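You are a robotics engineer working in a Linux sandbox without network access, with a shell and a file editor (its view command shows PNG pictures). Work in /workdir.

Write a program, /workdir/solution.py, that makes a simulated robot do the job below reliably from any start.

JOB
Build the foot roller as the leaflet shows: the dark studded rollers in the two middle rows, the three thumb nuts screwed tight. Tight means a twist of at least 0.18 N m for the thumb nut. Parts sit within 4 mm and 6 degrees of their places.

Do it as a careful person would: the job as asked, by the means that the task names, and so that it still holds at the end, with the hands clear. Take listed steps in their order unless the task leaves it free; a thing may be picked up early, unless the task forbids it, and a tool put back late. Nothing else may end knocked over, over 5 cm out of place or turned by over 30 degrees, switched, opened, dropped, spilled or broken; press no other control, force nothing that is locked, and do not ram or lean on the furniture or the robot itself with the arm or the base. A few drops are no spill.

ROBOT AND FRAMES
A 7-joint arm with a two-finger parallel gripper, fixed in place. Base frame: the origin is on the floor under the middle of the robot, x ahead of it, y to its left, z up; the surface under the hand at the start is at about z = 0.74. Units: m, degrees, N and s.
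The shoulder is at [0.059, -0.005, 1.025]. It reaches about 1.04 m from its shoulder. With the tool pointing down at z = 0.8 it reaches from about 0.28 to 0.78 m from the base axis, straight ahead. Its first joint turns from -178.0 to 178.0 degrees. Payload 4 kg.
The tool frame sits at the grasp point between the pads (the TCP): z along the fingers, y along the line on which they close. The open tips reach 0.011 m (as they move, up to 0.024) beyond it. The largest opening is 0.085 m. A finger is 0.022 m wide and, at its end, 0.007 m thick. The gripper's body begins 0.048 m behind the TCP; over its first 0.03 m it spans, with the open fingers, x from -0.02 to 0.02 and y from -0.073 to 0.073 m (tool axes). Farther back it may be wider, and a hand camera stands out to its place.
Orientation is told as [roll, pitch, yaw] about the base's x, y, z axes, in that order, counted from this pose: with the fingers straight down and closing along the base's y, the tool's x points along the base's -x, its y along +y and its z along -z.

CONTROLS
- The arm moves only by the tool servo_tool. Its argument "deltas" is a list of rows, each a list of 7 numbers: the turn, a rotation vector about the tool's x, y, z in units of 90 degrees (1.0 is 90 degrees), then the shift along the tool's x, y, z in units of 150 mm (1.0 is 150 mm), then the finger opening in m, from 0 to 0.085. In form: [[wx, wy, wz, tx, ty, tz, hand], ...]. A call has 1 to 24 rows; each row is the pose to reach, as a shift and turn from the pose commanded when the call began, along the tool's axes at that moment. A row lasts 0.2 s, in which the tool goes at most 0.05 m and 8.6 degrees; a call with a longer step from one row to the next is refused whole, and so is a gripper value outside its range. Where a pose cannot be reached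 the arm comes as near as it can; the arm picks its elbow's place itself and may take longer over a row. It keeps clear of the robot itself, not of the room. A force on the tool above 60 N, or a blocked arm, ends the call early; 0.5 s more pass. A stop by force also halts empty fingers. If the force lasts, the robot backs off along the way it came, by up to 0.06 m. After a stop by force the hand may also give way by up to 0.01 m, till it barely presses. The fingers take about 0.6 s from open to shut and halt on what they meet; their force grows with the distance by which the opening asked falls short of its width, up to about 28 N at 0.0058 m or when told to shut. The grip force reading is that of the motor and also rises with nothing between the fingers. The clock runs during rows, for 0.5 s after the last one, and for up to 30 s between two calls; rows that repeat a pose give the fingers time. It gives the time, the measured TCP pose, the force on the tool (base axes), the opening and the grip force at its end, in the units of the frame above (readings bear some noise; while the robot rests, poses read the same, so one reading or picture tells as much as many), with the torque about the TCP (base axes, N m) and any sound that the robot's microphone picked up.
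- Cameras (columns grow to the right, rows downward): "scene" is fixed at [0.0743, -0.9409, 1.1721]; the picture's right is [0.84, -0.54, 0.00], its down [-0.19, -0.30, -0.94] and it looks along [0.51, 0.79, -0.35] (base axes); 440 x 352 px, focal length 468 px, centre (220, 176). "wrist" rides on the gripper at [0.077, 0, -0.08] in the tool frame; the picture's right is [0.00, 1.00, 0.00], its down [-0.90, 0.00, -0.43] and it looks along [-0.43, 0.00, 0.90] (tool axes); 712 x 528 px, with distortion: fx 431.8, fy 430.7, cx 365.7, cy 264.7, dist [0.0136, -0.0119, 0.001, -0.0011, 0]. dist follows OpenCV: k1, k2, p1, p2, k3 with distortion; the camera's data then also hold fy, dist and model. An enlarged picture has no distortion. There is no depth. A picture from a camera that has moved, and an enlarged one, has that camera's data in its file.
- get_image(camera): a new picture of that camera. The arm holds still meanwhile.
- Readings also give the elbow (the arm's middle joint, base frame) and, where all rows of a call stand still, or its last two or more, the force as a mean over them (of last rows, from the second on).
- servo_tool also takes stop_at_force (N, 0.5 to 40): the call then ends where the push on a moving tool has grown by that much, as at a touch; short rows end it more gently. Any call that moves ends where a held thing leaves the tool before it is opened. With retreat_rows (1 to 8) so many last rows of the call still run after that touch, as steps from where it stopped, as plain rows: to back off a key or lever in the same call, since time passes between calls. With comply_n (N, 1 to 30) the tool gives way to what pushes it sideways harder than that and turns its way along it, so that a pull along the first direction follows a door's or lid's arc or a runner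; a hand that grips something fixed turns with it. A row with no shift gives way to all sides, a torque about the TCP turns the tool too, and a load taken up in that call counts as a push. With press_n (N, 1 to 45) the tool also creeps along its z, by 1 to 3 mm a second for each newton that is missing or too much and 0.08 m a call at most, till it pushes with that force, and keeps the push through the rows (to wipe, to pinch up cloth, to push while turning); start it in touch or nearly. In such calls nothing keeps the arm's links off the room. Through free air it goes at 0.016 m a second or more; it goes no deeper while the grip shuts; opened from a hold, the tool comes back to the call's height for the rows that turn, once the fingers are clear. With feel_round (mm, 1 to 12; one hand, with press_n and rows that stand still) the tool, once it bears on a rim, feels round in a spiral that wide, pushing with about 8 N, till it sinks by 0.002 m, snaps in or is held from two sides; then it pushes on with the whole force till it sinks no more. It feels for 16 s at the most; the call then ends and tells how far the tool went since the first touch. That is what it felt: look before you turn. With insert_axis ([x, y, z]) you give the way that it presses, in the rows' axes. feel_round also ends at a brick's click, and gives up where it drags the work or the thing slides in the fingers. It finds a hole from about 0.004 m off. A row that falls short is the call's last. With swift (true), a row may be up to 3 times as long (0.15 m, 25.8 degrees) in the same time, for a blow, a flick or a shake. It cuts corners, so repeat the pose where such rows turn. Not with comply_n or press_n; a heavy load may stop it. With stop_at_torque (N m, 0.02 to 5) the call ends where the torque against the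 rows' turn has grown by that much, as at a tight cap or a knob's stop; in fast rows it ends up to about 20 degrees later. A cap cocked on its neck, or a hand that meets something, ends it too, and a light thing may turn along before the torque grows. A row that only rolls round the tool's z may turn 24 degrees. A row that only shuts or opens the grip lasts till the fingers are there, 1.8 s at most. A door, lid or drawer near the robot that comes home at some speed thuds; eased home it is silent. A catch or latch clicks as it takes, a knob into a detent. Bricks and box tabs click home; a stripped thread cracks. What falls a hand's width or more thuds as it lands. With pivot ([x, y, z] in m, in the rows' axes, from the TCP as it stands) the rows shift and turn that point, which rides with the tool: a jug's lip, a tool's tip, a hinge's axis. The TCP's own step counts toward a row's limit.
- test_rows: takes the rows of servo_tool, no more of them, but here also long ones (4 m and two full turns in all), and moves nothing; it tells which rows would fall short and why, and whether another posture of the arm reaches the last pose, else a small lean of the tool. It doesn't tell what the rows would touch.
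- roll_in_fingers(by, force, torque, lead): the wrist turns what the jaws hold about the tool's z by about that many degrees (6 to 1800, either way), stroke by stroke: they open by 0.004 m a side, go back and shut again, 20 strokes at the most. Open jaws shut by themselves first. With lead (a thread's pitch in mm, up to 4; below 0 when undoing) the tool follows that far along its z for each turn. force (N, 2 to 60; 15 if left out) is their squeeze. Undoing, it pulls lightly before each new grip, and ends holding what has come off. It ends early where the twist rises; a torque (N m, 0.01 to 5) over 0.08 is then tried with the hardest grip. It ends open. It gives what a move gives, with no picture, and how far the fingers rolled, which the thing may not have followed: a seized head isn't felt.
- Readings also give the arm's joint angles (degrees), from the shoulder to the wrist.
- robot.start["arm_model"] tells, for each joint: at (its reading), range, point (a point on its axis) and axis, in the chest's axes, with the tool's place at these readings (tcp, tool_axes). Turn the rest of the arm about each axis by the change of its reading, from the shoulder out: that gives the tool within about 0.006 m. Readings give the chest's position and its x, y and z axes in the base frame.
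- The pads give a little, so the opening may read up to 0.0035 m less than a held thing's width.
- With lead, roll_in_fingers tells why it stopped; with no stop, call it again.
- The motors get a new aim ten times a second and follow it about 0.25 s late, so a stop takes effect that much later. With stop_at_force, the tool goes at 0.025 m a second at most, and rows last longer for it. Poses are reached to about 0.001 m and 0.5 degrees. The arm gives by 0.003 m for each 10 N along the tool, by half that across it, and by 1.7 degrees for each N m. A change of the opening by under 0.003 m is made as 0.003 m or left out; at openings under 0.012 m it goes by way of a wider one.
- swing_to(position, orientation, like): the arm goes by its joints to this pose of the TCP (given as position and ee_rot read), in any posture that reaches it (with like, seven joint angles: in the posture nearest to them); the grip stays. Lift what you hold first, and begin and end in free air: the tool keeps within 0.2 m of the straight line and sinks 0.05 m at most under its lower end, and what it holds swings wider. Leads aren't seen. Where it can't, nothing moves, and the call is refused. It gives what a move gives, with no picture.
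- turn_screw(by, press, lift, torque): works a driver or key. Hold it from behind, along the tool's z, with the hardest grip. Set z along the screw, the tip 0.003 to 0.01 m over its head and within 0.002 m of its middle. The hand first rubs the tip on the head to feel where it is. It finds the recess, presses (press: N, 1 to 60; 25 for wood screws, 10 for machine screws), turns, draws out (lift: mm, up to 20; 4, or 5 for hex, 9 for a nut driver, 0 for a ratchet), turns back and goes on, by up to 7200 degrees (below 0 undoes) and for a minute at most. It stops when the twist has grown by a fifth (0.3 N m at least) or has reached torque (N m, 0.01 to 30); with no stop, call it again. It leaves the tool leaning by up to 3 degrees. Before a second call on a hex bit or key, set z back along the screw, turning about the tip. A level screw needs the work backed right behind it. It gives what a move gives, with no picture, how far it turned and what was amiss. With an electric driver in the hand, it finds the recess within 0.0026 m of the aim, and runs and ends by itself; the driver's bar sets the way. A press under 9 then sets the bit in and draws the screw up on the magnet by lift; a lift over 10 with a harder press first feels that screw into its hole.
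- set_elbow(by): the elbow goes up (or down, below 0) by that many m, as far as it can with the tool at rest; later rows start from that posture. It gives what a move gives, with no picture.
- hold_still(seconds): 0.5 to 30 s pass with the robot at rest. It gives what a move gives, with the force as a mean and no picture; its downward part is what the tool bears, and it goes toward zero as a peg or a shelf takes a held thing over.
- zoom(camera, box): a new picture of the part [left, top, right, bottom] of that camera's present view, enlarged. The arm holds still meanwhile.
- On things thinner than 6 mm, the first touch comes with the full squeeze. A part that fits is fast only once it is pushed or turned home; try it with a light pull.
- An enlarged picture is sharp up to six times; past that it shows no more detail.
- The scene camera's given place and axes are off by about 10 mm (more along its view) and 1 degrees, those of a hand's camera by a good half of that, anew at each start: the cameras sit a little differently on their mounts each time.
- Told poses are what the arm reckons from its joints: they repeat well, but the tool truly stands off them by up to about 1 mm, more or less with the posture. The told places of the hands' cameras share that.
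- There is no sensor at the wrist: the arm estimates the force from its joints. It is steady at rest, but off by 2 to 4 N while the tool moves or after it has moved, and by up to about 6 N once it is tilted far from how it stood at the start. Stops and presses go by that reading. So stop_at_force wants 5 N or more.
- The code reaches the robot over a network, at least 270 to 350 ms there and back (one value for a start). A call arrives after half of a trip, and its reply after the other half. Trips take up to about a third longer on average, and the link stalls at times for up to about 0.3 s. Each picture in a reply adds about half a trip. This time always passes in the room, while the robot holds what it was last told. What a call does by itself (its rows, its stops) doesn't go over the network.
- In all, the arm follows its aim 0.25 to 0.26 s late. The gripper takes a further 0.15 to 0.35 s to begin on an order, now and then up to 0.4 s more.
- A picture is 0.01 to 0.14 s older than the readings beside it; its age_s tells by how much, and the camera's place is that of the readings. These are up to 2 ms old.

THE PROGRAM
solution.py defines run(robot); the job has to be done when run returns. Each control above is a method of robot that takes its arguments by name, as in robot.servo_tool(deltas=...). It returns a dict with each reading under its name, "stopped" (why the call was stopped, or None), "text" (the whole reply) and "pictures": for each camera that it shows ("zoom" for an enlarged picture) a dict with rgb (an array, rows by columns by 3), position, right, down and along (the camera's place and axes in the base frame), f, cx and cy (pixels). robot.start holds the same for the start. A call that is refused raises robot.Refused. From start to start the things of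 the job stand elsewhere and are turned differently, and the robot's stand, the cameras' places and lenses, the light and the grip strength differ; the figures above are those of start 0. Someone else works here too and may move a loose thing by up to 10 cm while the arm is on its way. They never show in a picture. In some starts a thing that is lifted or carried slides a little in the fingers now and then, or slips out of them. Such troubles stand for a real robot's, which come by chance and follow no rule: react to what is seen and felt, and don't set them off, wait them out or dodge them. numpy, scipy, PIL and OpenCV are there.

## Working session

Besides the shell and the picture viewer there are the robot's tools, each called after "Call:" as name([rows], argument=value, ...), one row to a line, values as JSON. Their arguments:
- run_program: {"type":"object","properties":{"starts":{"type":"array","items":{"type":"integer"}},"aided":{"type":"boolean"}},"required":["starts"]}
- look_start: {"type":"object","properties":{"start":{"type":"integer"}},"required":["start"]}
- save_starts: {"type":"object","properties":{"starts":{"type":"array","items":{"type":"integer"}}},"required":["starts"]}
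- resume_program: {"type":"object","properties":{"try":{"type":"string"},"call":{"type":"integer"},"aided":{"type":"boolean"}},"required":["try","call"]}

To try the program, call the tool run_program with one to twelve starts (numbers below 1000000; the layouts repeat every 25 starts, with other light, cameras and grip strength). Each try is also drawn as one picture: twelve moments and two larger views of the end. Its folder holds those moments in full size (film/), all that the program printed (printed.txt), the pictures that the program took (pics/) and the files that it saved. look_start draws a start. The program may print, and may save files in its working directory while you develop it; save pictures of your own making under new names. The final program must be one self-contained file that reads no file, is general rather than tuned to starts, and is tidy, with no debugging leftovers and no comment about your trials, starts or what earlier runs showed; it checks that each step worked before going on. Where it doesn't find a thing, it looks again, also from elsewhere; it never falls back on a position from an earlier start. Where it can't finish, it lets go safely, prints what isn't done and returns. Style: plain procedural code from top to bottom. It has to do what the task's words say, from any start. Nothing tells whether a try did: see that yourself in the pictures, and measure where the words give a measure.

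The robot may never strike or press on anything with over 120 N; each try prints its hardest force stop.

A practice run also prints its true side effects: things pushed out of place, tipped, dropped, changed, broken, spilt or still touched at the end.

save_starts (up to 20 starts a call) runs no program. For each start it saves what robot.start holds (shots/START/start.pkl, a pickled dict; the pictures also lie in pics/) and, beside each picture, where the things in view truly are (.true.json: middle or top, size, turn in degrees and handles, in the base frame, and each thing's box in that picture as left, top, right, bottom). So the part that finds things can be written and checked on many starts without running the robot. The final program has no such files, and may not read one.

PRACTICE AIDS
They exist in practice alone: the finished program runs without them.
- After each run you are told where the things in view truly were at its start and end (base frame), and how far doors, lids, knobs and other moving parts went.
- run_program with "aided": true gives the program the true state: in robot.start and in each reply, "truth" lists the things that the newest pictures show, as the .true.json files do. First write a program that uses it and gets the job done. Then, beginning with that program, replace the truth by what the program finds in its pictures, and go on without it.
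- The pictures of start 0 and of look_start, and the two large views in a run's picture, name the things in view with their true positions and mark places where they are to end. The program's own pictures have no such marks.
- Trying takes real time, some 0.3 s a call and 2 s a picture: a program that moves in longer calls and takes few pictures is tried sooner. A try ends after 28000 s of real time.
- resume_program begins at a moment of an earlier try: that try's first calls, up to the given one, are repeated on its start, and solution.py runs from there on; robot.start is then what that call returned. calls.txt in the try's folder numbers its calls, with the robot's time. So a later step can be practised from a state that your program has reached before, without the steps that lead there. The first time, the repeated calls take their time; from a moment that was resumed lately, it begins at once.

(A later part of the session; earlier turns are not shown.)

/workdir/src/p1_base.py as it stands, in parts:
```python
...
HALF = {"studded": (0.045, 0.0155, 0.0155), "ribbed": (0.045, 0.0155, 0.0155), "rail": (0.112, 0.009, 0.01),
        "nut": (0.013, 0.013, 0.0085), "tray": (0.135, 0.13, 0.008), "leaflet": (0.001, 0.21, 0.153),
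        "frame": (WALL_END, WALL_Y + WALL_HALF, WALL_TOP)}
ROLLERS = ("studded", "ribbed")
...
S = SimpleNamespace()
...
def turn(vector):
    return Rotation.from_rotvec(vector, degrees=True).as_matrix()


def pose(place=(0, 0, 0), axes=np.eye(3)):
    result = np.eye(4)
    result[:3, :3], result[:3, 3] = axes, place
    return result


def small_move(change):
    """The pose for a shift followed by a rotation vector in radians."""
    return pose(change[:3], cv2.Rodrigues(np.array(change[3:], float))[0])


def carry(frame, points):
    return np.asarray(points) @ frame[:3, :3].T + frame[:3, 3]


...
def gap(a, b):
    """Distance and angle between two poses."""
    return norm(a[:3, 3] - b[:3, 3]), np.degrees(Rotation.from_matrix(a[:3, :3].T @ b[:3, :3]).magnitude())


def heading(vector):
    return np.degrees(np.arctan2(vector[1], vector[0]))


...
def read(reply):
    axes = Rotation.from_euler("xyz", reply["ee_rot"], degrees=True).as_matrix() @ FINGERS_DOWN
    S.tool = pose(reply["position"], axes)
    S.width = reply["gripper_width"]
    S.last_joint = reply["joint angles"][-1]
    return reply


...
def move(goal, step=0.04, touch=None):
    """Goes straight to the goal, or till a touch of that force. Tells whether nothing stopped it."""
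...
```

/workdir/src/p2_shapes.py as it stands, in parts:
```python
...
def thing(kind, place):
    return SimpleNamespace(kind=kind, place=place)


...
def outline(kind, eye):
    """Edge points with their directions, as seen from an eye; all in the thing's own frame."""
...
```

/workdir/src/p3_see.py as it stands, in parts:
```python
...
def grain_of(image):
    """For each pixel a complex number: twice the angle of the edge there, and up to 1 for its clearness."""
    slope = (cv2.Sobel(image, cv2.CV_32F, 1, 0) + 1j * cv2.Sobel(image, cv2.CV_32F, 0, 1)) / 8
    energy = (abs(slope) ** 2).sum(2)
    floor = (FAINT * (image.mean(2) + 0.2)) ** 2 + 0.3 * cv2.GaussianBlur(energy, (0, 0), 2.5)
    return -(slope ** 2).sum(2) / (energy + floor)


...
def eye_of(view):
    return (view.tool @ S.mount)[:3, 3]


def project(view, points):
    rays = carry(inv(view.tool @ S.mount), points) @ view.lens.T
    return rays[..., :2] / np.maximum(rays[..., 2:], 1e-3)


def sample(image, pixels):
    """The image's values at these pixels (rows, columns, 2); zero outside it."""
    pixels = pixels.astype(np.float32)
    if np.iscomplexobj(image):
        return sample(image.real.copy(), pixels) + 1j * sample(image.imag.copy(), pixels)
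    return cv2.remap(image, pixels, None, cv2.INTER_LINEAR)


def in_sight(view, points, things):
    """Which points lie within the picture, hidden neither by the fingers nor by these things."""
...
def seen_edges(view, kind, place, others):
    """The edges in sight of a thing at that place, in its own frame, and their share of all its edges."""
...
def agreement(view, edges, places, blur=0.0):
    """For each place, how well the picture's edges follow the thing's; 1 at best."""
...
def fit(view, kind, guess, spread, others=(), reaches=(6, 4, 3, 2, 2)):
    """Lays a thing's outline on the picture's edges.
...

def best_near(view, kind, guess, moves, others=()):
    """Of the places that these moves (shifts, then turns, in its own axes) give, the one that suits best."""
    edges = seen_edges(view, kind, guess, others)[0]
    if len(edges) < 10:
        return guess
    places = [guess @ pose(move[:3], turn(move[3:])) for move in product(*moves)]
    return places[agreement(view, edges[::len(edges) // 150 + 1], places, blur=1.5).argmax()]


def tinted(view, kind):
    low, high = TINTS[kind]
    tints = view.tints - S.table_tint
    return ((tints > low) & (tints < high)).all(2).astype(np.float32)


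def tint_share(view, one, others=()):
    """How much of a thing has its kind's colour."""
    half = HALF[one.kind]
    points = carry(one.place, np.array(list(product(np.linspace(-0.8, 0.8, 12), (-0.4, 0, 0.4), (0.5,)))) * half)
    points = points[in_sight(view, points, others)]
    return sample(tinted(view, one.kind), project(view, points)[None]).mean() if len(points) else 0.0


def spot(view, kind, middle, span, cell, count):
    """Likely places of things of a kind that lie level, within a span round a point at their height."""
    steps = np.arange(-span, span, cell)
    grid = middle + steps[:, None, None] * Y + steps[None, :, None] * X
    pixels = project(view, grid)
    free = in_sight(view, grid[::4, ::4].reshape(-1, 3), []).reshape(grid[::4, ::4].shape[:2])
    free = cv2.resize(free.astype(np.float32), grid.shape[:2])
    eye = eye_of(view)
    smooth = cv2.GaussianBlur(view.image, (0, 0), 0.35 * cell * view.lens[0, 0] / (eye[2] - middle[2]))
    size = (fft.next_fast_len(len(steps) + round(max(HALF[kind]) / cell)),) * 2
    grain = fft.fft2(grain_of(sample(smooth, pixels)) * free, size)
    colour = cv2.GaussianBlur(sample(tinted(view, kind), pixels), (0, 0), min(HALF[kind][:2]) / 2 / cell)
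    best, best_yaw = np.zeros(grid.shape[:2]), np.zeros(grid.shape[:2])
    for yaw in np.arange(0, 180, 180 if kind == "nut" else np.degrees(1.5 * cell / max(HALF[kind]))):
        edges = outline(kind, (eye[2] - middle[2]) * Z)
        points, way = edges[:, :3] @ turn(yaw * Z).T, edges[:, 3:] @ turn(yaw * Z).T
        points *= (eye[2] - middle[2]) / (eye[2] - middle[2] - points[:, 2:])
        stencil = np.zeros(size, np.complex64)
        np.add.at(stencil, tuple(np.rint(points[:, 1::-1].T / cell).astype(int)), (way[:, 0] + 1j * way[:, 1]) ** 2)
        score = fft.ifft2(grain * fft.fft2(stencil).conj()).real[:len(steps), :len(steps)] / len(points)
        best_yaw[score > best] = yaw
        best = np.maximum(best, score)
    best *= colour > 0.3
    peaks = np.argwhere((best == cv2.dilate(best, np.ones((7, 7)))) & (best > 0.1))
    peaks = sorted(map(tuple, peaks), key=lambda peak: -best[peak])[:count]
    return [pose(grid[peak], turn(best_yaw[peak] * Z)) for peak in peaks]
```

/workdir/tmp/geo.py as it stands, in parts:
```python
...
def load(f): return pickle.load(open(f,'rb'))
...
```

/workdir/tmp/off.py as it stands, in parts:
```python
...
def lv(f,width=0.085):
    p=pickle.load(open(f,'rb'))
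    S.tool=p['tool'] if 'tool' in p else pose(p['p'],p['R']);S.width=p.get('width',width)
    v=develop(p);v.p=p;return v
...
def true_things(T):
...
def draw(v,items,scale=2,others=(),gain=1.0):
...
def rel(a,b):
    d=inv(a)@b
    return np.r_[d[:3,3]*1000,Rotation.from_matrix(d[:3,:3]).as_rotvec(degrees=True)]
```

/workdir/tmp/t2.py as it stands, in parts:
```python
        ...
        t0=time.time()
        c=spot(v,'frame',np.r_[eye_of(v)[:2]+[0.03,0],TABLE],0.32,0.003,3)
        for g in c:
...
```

```bash
cd /workdir && python - <<'E'
s=open('src/p3_see.py').read()
a=s.index('def best_near');b=s.index('def tinted')
s=s[:a]+'''def around(guess, *moves):
    """All places that these shifts along a thing's axes and turns about them give."""
    return [guess @ small_move(np.r_[move[:3], np.radians(move[3:])]) for move in product(*moves)]


def steps_to(limit, step):
    return np.arange(-round(limit / step), round(limit / step) + 1) * step


def best_of(view, kind, places, others=()):
    """The one of these places at which the thing suits the picture best."""
    edges = seen_edges(view, kind, places[len(places) // 2], others)[0]
    if len(edges) < 10:
        return places[len(places) // 2]
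    return places[agreement(view, edges[::len(edges) // 150 + 1], places, blur=1.5).argmax()]


'''+s[b:]
a=s.index('def spot(')
s=s[:a]+'''def spot(view, kind, middle, span, cell, others=()):
    """Likely places of things of a kind that lie level, within a span round a point at their height."""
    top = 0 if kind in ROLLERS else HALF[kind][2]
    depth = eye_of(view)[2] - middle[2] - top
    steps = steps_to(span, cell)
    grid = middle + top * Z + steps[:, None, None] * Y + steps[None, :, None] * X
    pixels = project(view, grid)
    free = in_sight(view, grid[::4, ::4].reshape(-1, 3), others).reshape(grid[::4, ::4].shape[:2])
    free = cv2.resize(free.astype(np.float32), grid.shape[:2])
    smooth = cv2.GaussianBlur(view.image, (0, 0), 0.35 * cell * view.lens[0, 0] / depth)
    size = (fft.next_fast_len(len(steps) + round(max(HALF[kind]) / cell)),) * 2
    grain = fft.fft2(grain_of(sample(smooth, pixels)) * free, size)
    edges = outline(kind, (depth + top) * Z)
    flat = (edges[:, 0] + 1j * edges[:, 1]) * depth / (depth + top - edges[:, 2]) / cell
    best, best_yaw = np.zeros(grid.shape[:2]), np.zeros(grid.shape[:2])
    for yaw in np.arange(0, np.pi, np.pi if kind == "nut" else 1.2 * cell / max(HALF[kind])):
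        points, way = flat * np.exp(1j * yaw), (edges[:, 3] + 1j * edges[:, 4]) * np.exp(1j * yaw)
        stencil = np.zeros(size, np.complex64)
        np.add.at(stencil, (np.rint(points.imag).astype(int), np.rint(points.real).astype(int)), way ** 2)
        score = fft.ifft2(grain * fft.fft2(stencil).conj()).real[:len(steps), :len(steps)] / len(points)
        best_yaw[score > best] = np.degrees(yaw)
        best = np.maximum(best, score)
    colour = sample(tinted(view, kind), pixels) * free
    best *= cv2.GaussianBlur(colour, (0, 0), min(HALF[kind][:2]) / 2 / cell) > 0.3
    apart = 2 * round(0.008 / cell) + 1
    peaks = np.argwhere((best == cv2.dilate(best, np.ones((apart, apart)))) & (best > 0.1))
    peaks = sorted(map(tuple, peaks), key=lambda peak: -best[peak])
    return [pose(grid[peak] - top * Z, turn(best_yaw[peak] * Z)) for peak in peaks]
'''
open('src/p3_see.py','w').write(s)
E
sed -i 's/0.32,0.003,3)/0.32,0.003)[:2]/; s/g=best_near(v,.frame.,frame,\[np.arange(-.012,.0121,.001)\]\*2+\[(-.006,0,.006),(0,),(0,),(0,)\])/g=best_of(v,"frame",around(frame,steps_to(.014,.001),steps_to(.014,.001),(-.006,0,.006),[0],[0],[0]))/' tmp/t2.py && python tmp/t2.py | grep -E "mount|spot.* 0\.[3-9][0-9]* [0-9.]+ [0-9.]+$"
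cat > tmp/t3.py <<'E'
exec(open('/workdir/tmp/off.py').read())
M=pickle.load(open('tmp/mounts.pkl','rb'))
ims=[]
for st in (3,5,6,9,20,22):
    S.mount,frame,S.table_tint=M[st];S.blur=0.001
    V=[lv(f'runs/009_start{st}/v{k:03d}.pkl') for k in range(1,8)]
    TT=[]
    for v in V:
        for t in true_things(v.p['truth']):
            if not any(t.kind==u.kind and gap(t.place,u.place)[0]<.005 for u in TT):TT.append(t)
    TL=[t for t in TT if t.kind=='leaflet'][0]
    up=pose(axes=turn(30*Y))@pose([0,0,.153])
    for v in V[:4]:
        t0=time.time()
        pl=[p@up for p in around(pose(frame[:3,3]+[.15,0,0]),steps_to(.04,.003),steps_to(.06,.003),[0],[0],[0],steps_to(6,1))]
        g=best_of(v,'leaflet',pl)
        r=fit(v,'leaflet',g,(.003,.005,.002,1,1,1))
        print(st,'leaf',rel(TL.place,r.place),round(r.match,2),round(r.share,2),round(time.time()-t0,1))
    out=[]
    for kind,z in (('tray',.748),('studded',.7615),('ribbed',.7615),('rail',.756),('nut',.7515)):
        t0=time.time();good=[];bad=[]
        for v in V:
            c=spot(v,kind,np.r_[carry(v.tool@S.mount,.42*Z)[:2],z],0.36,0.004 if kind=='tray' else 0.002,[TL])[:12]
            its=[]
            for g in c:
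                r=fit(v,kind,g,(.004,.004,.004,.5,.5,3),[TL]);ts=tint_share(v,r,[TL])
                m=[t for t in TT if t.kind==kind and gap(t.place,r.place)[0]<0.008]
                if kind=='tray':
                    if r.match>.3:print(st,'tray',r.place[:3,3]*1000,round(heading(r.place[:3,0]),1),round(r.match,2),round(r.share,2),round(ts,2))
                elif m: good.append(np.r_[r.match,r.share,ts,(r.place[:3,3]-m[0].place[:3,3])*1000]);m[0].ok=max(getattr(m[0],'ok',0),r.match*(r.share>.6))
                elif ts>.4 and r.share>.5: bad.append(np.r_[r.match,r.share,ts,r.place[:3,3]])
        if kind!='tray':
            good=np.array(good);good=good[good[:,1]>.6];bad.sort(key=lambda b:-b[0])
            print(st,kind,'t',round(time.time()-t0,1),'best per thing',np.array([getattr(t,'ok',0) for t in TT if t.kind==kind]),'min',good.min(0),'mean',good.mean(0),'max',good.max(0)[3:],'\n       bad',*bad[:2])
E
python tmp/t3.py
```

```text
3 spot [  2.61 116.3    0.  ] [  2.77 116.81  -0.56  -0.06   0.01  -0.33] 0.31 0.47 0.2
3 spot [  3.5   -0.16 179.5 ] [  2.75  -1.5   -2.37  -0.27   0.15 179.99] 0.73 0.78 0.2
3 spot [54.5  -0.16  0.  ] [55.06 -1.48 -1.85 -0.19 -0.59  0.03] 0.46 0.88 0.2
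3 mount [-0.59  1.65 -2.96 -0.19 -0.04 -0.16] frame [-0.98  0.2   0.    0.    0.    0.15] rms [0.31 0.47 0.23 0.14 0.21 0.04]
5 spot [2.12 4.2  0.  ] [-0.76  4.8   9.12  0.06  0.46  0.09] 0.74 0.72 0.2
5 spot [ -0.88 -19.8  179.5 ] [ -0.88 -22.21  -3.31   0.49   5.63 179.74] 0.36 0.77 0.2
5 mount [ 5.18  2.06 10.59  0.26 -0.07  0.04] frame [ 0.69 -0.24  0.    0.    0.    0.12] rms [0.23 0.23 0.56 0.06 0.11 0.05]
6 spot [ 11.87 129.45 178.92] [ 11.78 127.4   -2.25   0.68  -2.17 179.44] 0.31 0.45 0.1
6 spot [   9.08    6.72 -179.5 ] [  11.18    4.8    -4.61    0.74    0.64 -179.71] 0.73 0.85 0.1
6 spot [  11.17 -113.26 -179.5 ] [  11.68 -115.54   -3.53    0.48   -2.75 -179.71] 0.43 0.74 0.2
6 mount [ 2.75  5.71 -5.67 -0.62  0.49  0.36] frame [ 0.22 -1.82  0.    0.    0.   -0.16] rms [0.42 0.32 0.16 0.06 0.13 0.05]
9 spot [-0.07 -1.78  0.15] [ 2.36 -1.42 -5.49 -0.19 -0.22  0.29] 0.72 0.77 0.2
9 spot [54.02 -1.61  0.15] [54.71 -1.18 -5.03 -0.22 -0.7   0.25] 0.46 0.87 0.2
9 spot [  14.99 -169.92   -1.43] [  16.98 -168.79    0.08    0.39   -2.16   -2.13] 0.31 0.8 0.2
9 mount [ 0.    0.18 -5.57 -0.18 -0.2   0.46] frame [ 0.03  0.36  0.    0.    0.   -0.18] rms [0.18 0.17 0.24 0.15 0.13 0.03]
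20 spot [  2.9   -2.34 179.92] [   3.13   -0.66    2.85    0.46   -0.19 -179.58] 0.76 0.46 0.2
20 spot [  4.71 117.8  179.92] [  2.69 119.23   4.09   0.64  -0.18 179.91] 0.34 0.76 0.2
20 spot [  2.98   1.07 179.92] [   1.9     0.82    2.31    0.38   -0.67 -179.61] 0.76 0.86 0.2
20 spot [   1.17 -119.07  179.92] [   2.61 -118.33    3.67    0.24   -1.14 -179.6 ] 0.52 0.84 0.2
20 spot [  28.96 -153.88 -178.5 ] [  30.76 -151.41   -4.01    0.37    0.57 -177.89] 0.35 0.52 0.2
20 spot [  -9.91 -158.24    3.57] [  -7.96 -154.42   -2.4    -0.1     0.13    2.54] 0.36 0.42 0.2
20 mount [ 0.68  0.68  2.06 -0.29 -0.14  0.16] frame [-0.36  0.5   0.    0.    0.    0.23] rms [0.31 0.27 0.2  0.13 0.14 0.03]
22 spot [ -3.79   0.25 178.77] [ -3.35   0.87  -8.7    0.22  -0.35 179.13] 0.69 0.75 0.2
22 spot [  -7.6  -117.3   178.77] [  -5.09 -119.32   -7.66   -0.09    2.89  179.13] 0.49 0.75 0.2
22 mount [-0.9  -2.98 -7.47  0.13  0.15 -0.53] frame [ 0.15  0.26  0.    0.    0.   -0.39] rms [0.34 0.21 0.43 0.11 0.07 0.03]
3 leaf [-13.55 -12.24  -8.29  -0.31  -0.66  -0.29] 0.65 0.22 0.5
3 leaf [-10.53  -3.53  -7.64   0.37   0.1   -1.29] 0.62 0.43 0.6
3 leaf [-16.54   2.75 -10.23   0.23  -0.5    0.86] 0.73 0.24 0.5
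3 leaf [-8.18  8.81 -5.34 -0.14 -0.06 -0.02] 0.72 0.27 0.6
3 tray [644.3  178.72 742.27] 0.2 0.73 0.89 0.62
3 tray [643.92 190.49 743.73] -0.1 0.75 0.9 0.62
3 tray [625.43 178.65 740.45] 0.1 0.45 0.88 0.67
3 tray [587.72 178.66 741.55] -0.0 0.48 0.86 0.56
3 tray [560.21 178.37 742.68] 0.5 0.41 0.84 0.53
3 tray [671.7  178.56 740.97] -0.1 0.43 0.85 0.67
3 tray [701.93 178.53 741.43] -0.1 0.43 0.86 0.55
3 tray [643.95 143.38 744.45] -0.0 0.49 0.89 0.61
3 tray [527.57 186.4  743.08] 179.9 0.45 0.73 0.42
3 tray [766.66 178.44 740.78] -0.1 0.36 0.67 0.39
3 tray [ 653.34 -244.09  747.4 ] -179.9 0.53 0.86 0.34
3 tray [ 644.28 -269.32  742.54] 0.2 0.53 0.84 0.62
3 tray [ 617.18 -269.37  742.85] 0.2 0.42 0.83 0.59
3 tray [640.33 135.44 747.63] 0.2 0.53 0.54 0.53
3 tray [646.74 120.84 744.92] 90.5 0.51 0.59 0.75
3 tray [638.96 173.32 749.7 ] 0.2 0.79 0.38 0.42
3 tray [ 642.87 -338.29  745.89] 0.1 0.57 0.51 1.0
3 tray [ 642.32 -299.63  746.84] 0.3 0.33 0.64 0.32
3 tray [ 642.19 -325.3   747.14] 0.1 0.35 0.54 0.64
3 tray [ 642.23 -365.4   747.13] 0.2 0.37 0.41 0.31
3 tray [ 642.31 -386.79  742.91] 0.2 0.8 0.89 0.64
3 tray [ 642.26 -405.6   744.02] 0.3 0.66 0.9 0.33
3 tray [ 642.85 -373.56  753.18] 90.4 0.76 0.89 0.69
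3 tray [ 642.63 -276.69  752.51] 90.1 0.65 0.82 0.41
3 tray [ 643.39 -313.48  739.66] -0.4 0.51 0.86 0.71
3 tray [ 645.06 -258.5   736.91] -0.0 0.63 0.82 0.62
3 tray [ 642.63 -466.73  743.51] -179.8 0.48 0.91 0.95
3 tray [ 642.73 -489.62  743.5 ] 0.2 0.44 0.89 0.67
3 tray [ 642.85 -521.4   743.56] 0.2 0.4 0.89 0.46
3 tray [ 642.87 -542.36  743.78] 0.2 0.37 0.89 0.36
3 tray [ 557.77 -387.52  744.12] 0.0 0.33 0.84 0.45
3 tray [ 722.73 -386.49  742.78] 0.3 0.36 0.91 0.5
3 tray [ 640.31 -408.67  746.61] 0.3 0.65 0.41 0.73
3 tray [ 687.06 -403.21  751.81] 91.0 0.34 0.5 0.94
3 tray [ 645.21 -468.48  747.15] 90.0 0.32 0.42 0.67
3 tray [ 604.98 -386.43  743.44] 0.9 0.41 0.57 0.65
3 tray [ 600.   -398.65  750.13] 91.3 0.35 0.57 0.71
3 tray [ 567.01 -386.84  742.94] 0.5 0.37 0.64 0.52
3 tray [ 620.88 -399.14  750.8 ] 90.6 0.41 0.54 0.67
3 tray [ 611.12 -366.09  749.33] 100.2 0.35 0.55 0.67
3 tray [529.51 182.73 738.26] 90.2 0.34 0.71 0.67
3 tray [555.81 179.04 740.62] 0.2 0.32 0.67 0.38
3 tray [578.46 179.15 740.65] 0.3 0.31 0.62 0.37
3 studded t 2.8 best per thing [0.69 0.64 0.53 0.55] min [ 0.18  0.65  0.98 -1.61 -6.88 -2.45] mean [ 0.5   0.89  1.   -0.06 -0.13 -1.01] max [0.96 3.17 0.48] 
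       bad [0.59 0.69 0.92 0.55 0.14 0.76] [0.56 0.77 0.81 0.55 0.15 0.76]
3 ribbed t 3.0 best per thing [0.71 0.65 0.71 0.65] min [ 0.4   0.63  1.   -1.83 -0.65 -2.52] mean [ 0.6   0.82  1.   -0.84  0.02  2.8 ] max [0.34 2.32 5.09] 
       bad [0.51 1.   0.94 0.61 0.24 0.76] [0.5  1.   0.92 0.55 0.24 0.76]
3 rail t 3.7 best per thing [0.86 0.83 0.83] min [ 0.81  0.65  1.   -1.89 -3.19 -0.67] mean [ 0.83  0.88  1.   -0.57 -0.77  0.55] max [0.82 1.   1.73] 
       bad [ 0.7   0.6   1.    0.55 -0.36  0.76] [ 0.56  0.92  0.58  0.48 -0.31  0.75]
3 nut t 0.4 best per thing [0.72 0.66 0.49] min [ 0.49  1.    0.98 -2.75 -0.75  1.08] mean [ 0.6   1.    0.99 -1.4   0.69  2.1 ] max [-0.24  1.48  3.19] 
       bad [ 0.37  0.77  0.52  0.88 -0.44  0.75]
5 leaf [-17.02 -11.77 -10.26  -0.18  -0.73  -0.93] 0.67 0.21 0.5
5 leaf [-18.06   0.29  -8.12   0.45  -0.1   -1.08] 0.65 0.43 0.7
5 leaf [-13.45   0.26  -8.4    0.18  -0.22  -0.09] 0.73 0.23 0.5
5 leaf [-16.69   1.87 -10.39  -0.34  -0.39   0.36] 0.53 0.24 0.4
5 tray [643.18 184.85 748.29] 179.3 0.66 0.89 0.62
5 tray [622.92 187.2  741.19] 179.8 0.49 0.89 0.67
5 tray [586.82 187.36 741.53] 179.8 0.52 0.86 0.56
5 tray [671.65 185.19 750.17] 179.7 0.47 0.92 0.59
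5 tray [700.73 187.19 746.57] 1.4 0.37 0.87 0.55
5 tray [559.32 187.19 742.53] 180.0 0.46 0.85 0.53
5 tray [734.64 184.82 749.76] 179.6 0.34 0.9 0.39
5 tray [526.52 187.61 741.34] 179.7 0.53 0.6 0.42
5 tray [763.64 184.8  750.09] 179.8 0.36 0.68 0.41
5 tray [643.53 130.35 750.51] 90.0 0.48 0.87 0.83
5 tray [641.66 138.44 747.41] -0.2 0.53 0.54 0.52
5 tray [641.46 167.06 747.78] -0.2 0.38 0.49 0.41
5 tray [642.67 111.57 745.23] -0.1 0.38 0.62 0.38
5 tray [646.51 191.61 748.01] 89.6 0.74 0.43 1.0
5 tray [589.8  146.71 751.7 ] 90.0 0.48 0.54 0.68
5 tray [586.16 176.69 748.69] 0.2 0.51 0.49 0.5
5 tray [698.55 178.65 755.96] 89.4 0.58 0.45 0.73
5 tray [621.52 137.06 750.35] 0.0 0.31 0.54 0.57
5 tray [698.67 188.63 754.71] 89.1 0.47 0.43 0.68
5 tray [ 641.   -390.24  746.81] 0.0 0.77 0.89 0.35
5 tray [ 641.16 -406.81  745.69] -0.1 0.61 0.9 0.33
5 tray [ 641.   -437.02  746.77] 179.4 0.42 0.98 0.8
5 tray [ 640.92 -468.03  746.4 ] -0.1 0.48 0.9 0.98
5 tray [ 641.05 -487.31  746.44] -0.0 0.43 0.89 0.67
5 tray [ 641.09 -522.28  746.11] -0.1 0.4 0.89 0.34
5 tray [ 640.96 -543.11  746.08] -0.1 0.37 0.89 0.36
5 tray [ 641.31 -408.18  745.27] -0.1 0.66 0.44 0.5
5 tray [ 710.42 -403.02  751.81] 90.4 0.32 0.52 0.79
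5 tray [ 685.05 -408.28  745.12] 0.2 0.34 0.5 0.48
5 tray [ 646.15 -523.22  747.73] 90.6 0.32 0.47 0.46
5 tray [ 645.32 -438.54  747.81] 89.8 0.39 0.41 0.59
5 tray [ 640.11 -460.98  748.04] -0.3 0.33 0.39 0.67
5 tray [ 586.78 -390.47  747.33] -0.1 0.35 0.59 0.37
5 tray [554.35 185.14 750.38] 179.9 0.34 0.65 0.33
5 tray [510.18 187.48 741.87] 179.4 0.34 0.73 0.35
5 tray [575.68 185.05 750.5 ] 179.6 0.32 0.61 0.38
5 studded t 2.9 best per thing [0.5  0.66 0.56 0.53] min [ 0.46  0.91  0.96 -1.18 -0.64 -3.57] mean [ 0.53  0.93  0.99  0.04  0.63 -1.21] max [1.37 3.59 0.65] 
       bad [0.55 0.59 0.61 0.55 0.16 0.76] [0.44 0.87 0.61 0.68 0.17 0.76]
5 ribbed t 3.3 best per thing [0.7  0.66 0.69 0.65] min [ 0.4   0.61  1.   -2.09 -1.24  1.68] mean [ 0.63  0.87  1.   -1.13 -0.46  2.73] max [0.34 0.96 3.61] 
       bad [0.52 1.   0.92 0.55 0.24 0.76] [0.51 1.   0.92 0.61 0.24 0.76]
5 rail t 3.7 best per thing [0.83 0.82 0.84] min [ 0.81  0.8   1.   -0.81 -2.31 -4.44] mean [ 0.82  0.92  1.    0.15 -0.29 -2.76] max [ 0.97  1.48 -1.68] 
       bad [ 0.69  0.62  0.88  0.54 -0.35  0.76] [ 0.58  0.73  0.7   0.75 -0.3   0.76]
5 nut t 0.4 best per thing [0.68 0.69 0.6 ] min [ 0.56  1.    0.97 -3.31 -0.45  0.52] mean [ 0.63  1.    0.99 -0.65  0.63  1.75] max [0.35 2.25 3.23] 
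       bad
6 leaf [-7.73 -8.45 -4.9  -0.01 -0.26 -0.57] 0.73 0.18 0.4
6 leaf [-17.97  -0.75  -7.24   0.39  -0.17  -1.3 ] 0.68 0.42 0.6
6 leaf [-5.48  1.3  -3.54 -0.39 -0.03  0.76] 0.68 0.25 0.5
6 leaf [-14.07  -1.13  -8.92   0.47  -0.7   -0.4 ] 0.83 0.28 0.5
6 tray [643.64 134.91 746.48] 179.3 0.8 0.86 0.66
6 tray [623.43 130.86 743.99] 0.9 0.33 0.84 0.69
6 tray [585.52 132.71 744.91] 0.1 0.35 0.83 0.6
6 tray [560.73 129.1  742.27] 0.3 0.41 0.79 0.55
6 tray [672.26 135.43 742.18] -0.4 0.53 0.83 0.68
6 tray [702.65 135.32 743.04] -0.3 0.51 0.85 0.56
6 tray [737.04 135.07 742.62] -0.3 0.38 0.89 0.44
6 tray [644.2  101.67 752.24] 89.6 0.5 0.83 0.91
6 tray [762.48 135.02 741.79] 89.9 0.38 0.67 0.47
6 tray [644.23  76.48 752.24] 89.7 0.42 0.8 0.74
6 tray [ 644.02 -299.57  742.88] 179.3 0.69 0.79 0.31
6 tray [644.95 119.39 744.12] -0.8 0.67 0.58 0.43
6 tray [644.72  88.71 743.7 ] 179.3 0.48 0.81 0.63
6 tray [ 642.93 -322.18  744.18] 179.4 0.55 0.55 0.71
6 tray [588.24 121.64 749.01] 1.4 0.37 0.57 0.55
6 tray [643.79  30.77 745.6 ] 90.0 0.33 0.85 0.41
6 tray [624.8  119.33 746.13] -1.0 0.48 0.57 0.48
6 tray [584.85 135.72 749.33] 0.7 0.41 0.54 0.59
6 tray [702.79 118.12 745.41] -0.9 0.38 0.6 0.41
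6 tray [594.67 148.4  750.13] 89.7 0.49 0.52 0.83
6 tray [ 640.36 -420.42  747.65] -0.3 0.37 0.35 0.5
6 tray [644.37  61.93 744.3 ] -0.2 0.31 0.83 0.31
6 tray [ 642.98 -441.48  745.14] -0.0 0.7 0.89 0.74
6 tray [ 645.97 -412.6   738.77] 179.8 0.59 0.89 0.33
6 tray [ 643.42 -457.5   743.19] 179.2 0.54 0.91 0.33
6 tray [ 643.54 -316.98  744.06] -0.4 0.6 0.86 0.71
6 tray [ 643.2  -364.33  744.23] 179.6 0.49 0.89 0.73
6 tray [ 640.17 -311.96  753.31] 89.4 0.54 0.85 0.35
6 tray [ 645.64 -503.94  738.38] -0.1 0.43 0.89 0.67
6 tray [ 644.89 -486.34  743.2 ] 1.3 0.43 0.89 0.75
6 tray [ 639.71 -522.58  749.22] -0.2 0.46 0.89 0.73
6 tray [ 639.75 -542.91  748.9 ] -0.3 0.47 0.87 0.75
6 tray [ 645.28 -577.06  738.52] -0.3 0.44 0.85 0.39
6 tray [ 614.92 -316.74  744.41] -0.3 0.32 0.84 0.68
6 tray [ 644.12 -459.32  752.17] 90.3 0.75 0.42 0.64
6 tray [ 645.17 -477.78  747.69] 91.1 0.67 0.39 0.58
6 tray [ 640.24 -571.99  747.27] 179.7 0.64 0.39 0.55
6 tray [ 640.65 -505.58  747.41] -0.1 0.47 0.39 0.67
6 tray [ 645.2  -547.94  747.49] 89.6 0.49 0.47 0.42
6 tray [ 712.87 -476.04  747.81] 91.6 0.32 0.52 0.67
6 tray [ 687.38 -572.42  748.39] -0.1 0.35 0.48 0.37
6 tray [ 538.62 -441.89  747.6 ] 0.6 0.3 0.68 0.52
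6 tray [ 564.7  -441.61  747.57] 179.7 0.35 0.64 0.52
6 tray [ 610.84 -441.54  747.6 ] 0.0 0.39 0.55 0.67
6 tray [ 605.24 -454.79  751.86] 90.1 0.3 0.55 0.7
6 tray [ 561.11 -454.97  751.96] 90.5 0.32 0.64 0.75
6 tray [ 587.21 -441.6   747.61] -0.0 0.37 0.59 0.59
6 tray [580.22 135.2  747.99] 179.6 0.3 0.6 0.5
6 tray [555.07 135.29 747.87] 179.8 0.35 0.65 0.33
6 tray [538.41 135.49 747.96] 179.6 0.35 0.68 0.34
6 studded t 3.1 best per thing [0.49 0.66 0.58 0.52] min [ 0.16  0.92  0.9  -0.43 -7.32 -2.01] mean [ 0.49  0.93  0.98  1.24 -0.78 -0.24] max [2.88 1.62 1.05] 
       bad [0.53 0.87 0.79 0.68 0.18 0.76] [0.39 0.94 0.91 0.68 0.19 0.76]
6 ribbed t 3.1 best per thing [0.69 0.58 0.68 0.66] min [ 0.46  0.68  1.   -0.86 -2.19 -0.82] mean [ 0.61  0.88  1.    0.54 -0.19  3.  ] max [2.73 0.98 4.68] 
       bad [0.48 1.   0.97 0.62 0.21 0.76] [0.47 0.78 0.95 0.55 0.21 0.76]
6 rail t 3.6 best per thing [0.84 0.85 0.85] min [ 0.73  0.7   1.   -1.57 -4.01 -2.87] mean [ 0.82  0.84  1.   -0.78 -1.91 -0.48] max [-0.2  -0.67  1.77] 
       bad [ 0.72  0.52  1.    0.54 -0.41  0.76] [ 0.55  0.76  1.    0.66 -0.6   0.75]
6 nut t 0.5 best per thing [0.74 0.61 0.75] min [ 0.59  1.    0.99 -1.64 -3.84 -7.55] mean [ 0.67  1.    1.   -0.42 -1.27 -0.91] max [0.79 1.07 2.28] 
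       bad [ 0.69  1.    1.    0.57 -0.35  0.75]
9 leaf [-12.26 -10.83  -7.81  -0.15  -0.06   0.21] 0.65 0.22 0.4
9 leaf [-11.34  -4.25  -8.97  -0.09   0.02   0.17] 0.77 0.43 0.6
9 leaf [-13.89   1.43  -8.71   0.23  -0.27   0.36] 0.72 0.24 0.5
9 leaf [-6.65  7.98 -4.5  -0.12 -0.08  0.17] 0.74 0.28 0.5
9 tray [646.6  186.61 739.58] 179.7 0.83 0.89 0.61
9 tray [625.01 179.37 739.99] 0.1 0.43 0.88 0.67
9 tray [559.43 185.45 748.86] 179.8 0.49 0.83 0.51
9 tray [592.16 186.75 742.  ] 179.8 0.45 0.86 0.56
9 tray [671.87 179.27 739.95] -0.1 0.43 0.86 0.67
9 tray [526.02 185.44 750.59] 179.8 0.56 0.59 0.43
9 tray [701.58 185.53 749.08] 0.3 0.45 0.88 0.56
9 tray [765.78 184.77 750.8 ] 179.8 0.38 0.68 0.42
9 tray [641.45  74.81 748.79] 0.4 0.32 0.83 0.26
9 tray [646.95 297.83 738.  ] 0.0 0.3 0.9 0.28
9 tray [643.93 117.76 743.99] 180.0 0.32 0.87 0.65
9 tray [645.76 119.89 748.52] 90.2 0.46 0.61 0.75
9 tray [647.38 148.27 749.05] 92.9 0.55 0.51 0.84
9 tray [646.03  67.7  748.63] 90.3 0.3 0.83 0.5
9 tray [645.5  180.51 748.5 ] 90.2 0.57 0.39 1.0
9 tray [645.88 191.69 747.7 ] 90.1 0.7 0.38 1.0
9 tray [585.92 140.04 749.96] 2.7 0.47 0.54 0.65
9 tray [700.98 176.37 746.41] 0.2 0.44 0.48 0.4
9 tray [697.14 189.84 752.38] 89.6 0.46 0.48 0.7
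9 tray [585.81 174.47 748.67] 2.4 0.54 0.39 0.45
9 tray [701.88 145.62 748.79] 2.4 0.41 0.51 0.57
9 tray [562.   143.64 750.74] 92.7 0.33 0.54 0.15
9 tray [ 643.14 -391.33  743.36] 0.1 0.77 0.9 0.33
9 tray [ 645.46 -387.11  740.45] 0.3 0.77 0.9 0.59
9 tray [ 645.1  -352.35  741.67] 1.1 0.44 0.89 0.0
9 tray [ 642.93 -467.19  744.01] -179.9 0.47 0.91 0.92
9 tray [ 646.02 -432.74  738.64] 0.7 0.47 0.92 0.87
9 tray [ 641.45 -490.82  747.48] 0.4 0.41 0.9 0.67
9 tray [ 646.6  -520.99  737.55] 0.1 0.44 0.89 0.67
9 tray [ 646.56 -542.29  737.65] 0.1 0.38 0.9 0.36
9 tray [ 641.13 -410.46  747.16] 0.2 0.61 0.44 0.73
9 tray [ 645.59 -441.99  748.93] 90.2 0.35 0.45 0.67
9 tray [ 553.33 -387.99  742.5 ] 0.4 0.31 0.67 0.43
9 tray [ 567.61 -387.89  742.49] 0.5 0.36 0.64 0.52
9 tray [530.04 186.14 743.43] 90.2 0.31 0.71 0.67
9 tray [550.51 186.34 743.42] 89.8 0.33 0.67 0.38
9 studded t 2.7 best per thing [0.68 0.65 0.6  0.53] min [ 0.45  0.69  1.   -0.61 -0.52 -2.9 ] mean [ 0.55  0.9   1.    0.41  1.1  -0.89] max [1.1  3.56 1.56] 
       bad [0.57 0.75 0.92 0.55 0.14 0.76] [0.54 0.83 0.79 0.55 0.15 0.76]
9 ribbed t 3.1 best per thing [0.72 0.63 0.71 0.66] min [ 0.29  0.66  1.   -1.78 -7.27 -1.89] mean [ 0.57  0.85  1.   -0.03 -0.29  2.33] max [2.22 2.86 4.63] 
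       bad [0.51 1.   0.95 0.61 0.24 0.76] [0.5  1.   0.92 0.55 0.24 0.76]
9 rail t 3.7 best per thing [0.82 0.82 0.83] min [ 0.8   0.73  1.   -0.1  -3.19 -4.12] mean [ 0.81  0.89  1.    0.88 -0.67 -1.49] max [ 1.58  2.22 -0.02] 
       bad [ 0.71  0.52  1.    0.55 -0.3   0.76] [ 0.68  0.61  1.    0.55 -0.36  0.76]
9 nut t 0.4 best per thing [0.78 0.63 0.54] min [ 0.54  1.    0.96 -1.28 -1.03  1.21] mean [0.62 1.   0.98 0.27 0.58 1.87] max [0.93 1.59 2.65] 
       bad [ 0.26  0.82  0.55  0.88 -0.4   0.75] [ 0.24  1.    0.62  0.84 -0.35  0.75]Traceback (most recent call last):
  File "/workdir/tmp/t3.py", line 11, in <module>
    TL=[t for t in TT if t.kind=='leaflet'][0]
       ~~~~~~~~~~~~~~~~~~~~~~~~~~~~~~~~~~~~^^^
IndexError: list index out of range
```

```bash
cd /workdir && cat > tmp/t4.py <<'E'
exec(open('/workdir/tmp/off.py').read())
M=pickle.load(open('tmp/mounts.pkl','rb'))
st=9
S.mount,frame,S.table_tint=M[st];S.blur=0.001
V=[lv(f'runs/009_start{st}/v{k:03d}.pkl') for k in range(1,5)]
L=thing('leaflet',pose([.7766,-.1,.74],turn(30*Y))@pose([0,0,.153]))
ims=[draw(v,[L],2) for v in V]
cv2.imwrite('tmp/a.png',np.vstack([np.hstack([ims[0][:400,824:],ims[1][:400,100:1400]]),np.hstack([ims[2][:700,:900],ims[3][:700,:1000]])]))
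E
python tmp/t4.py
```

```text
(no output)
```

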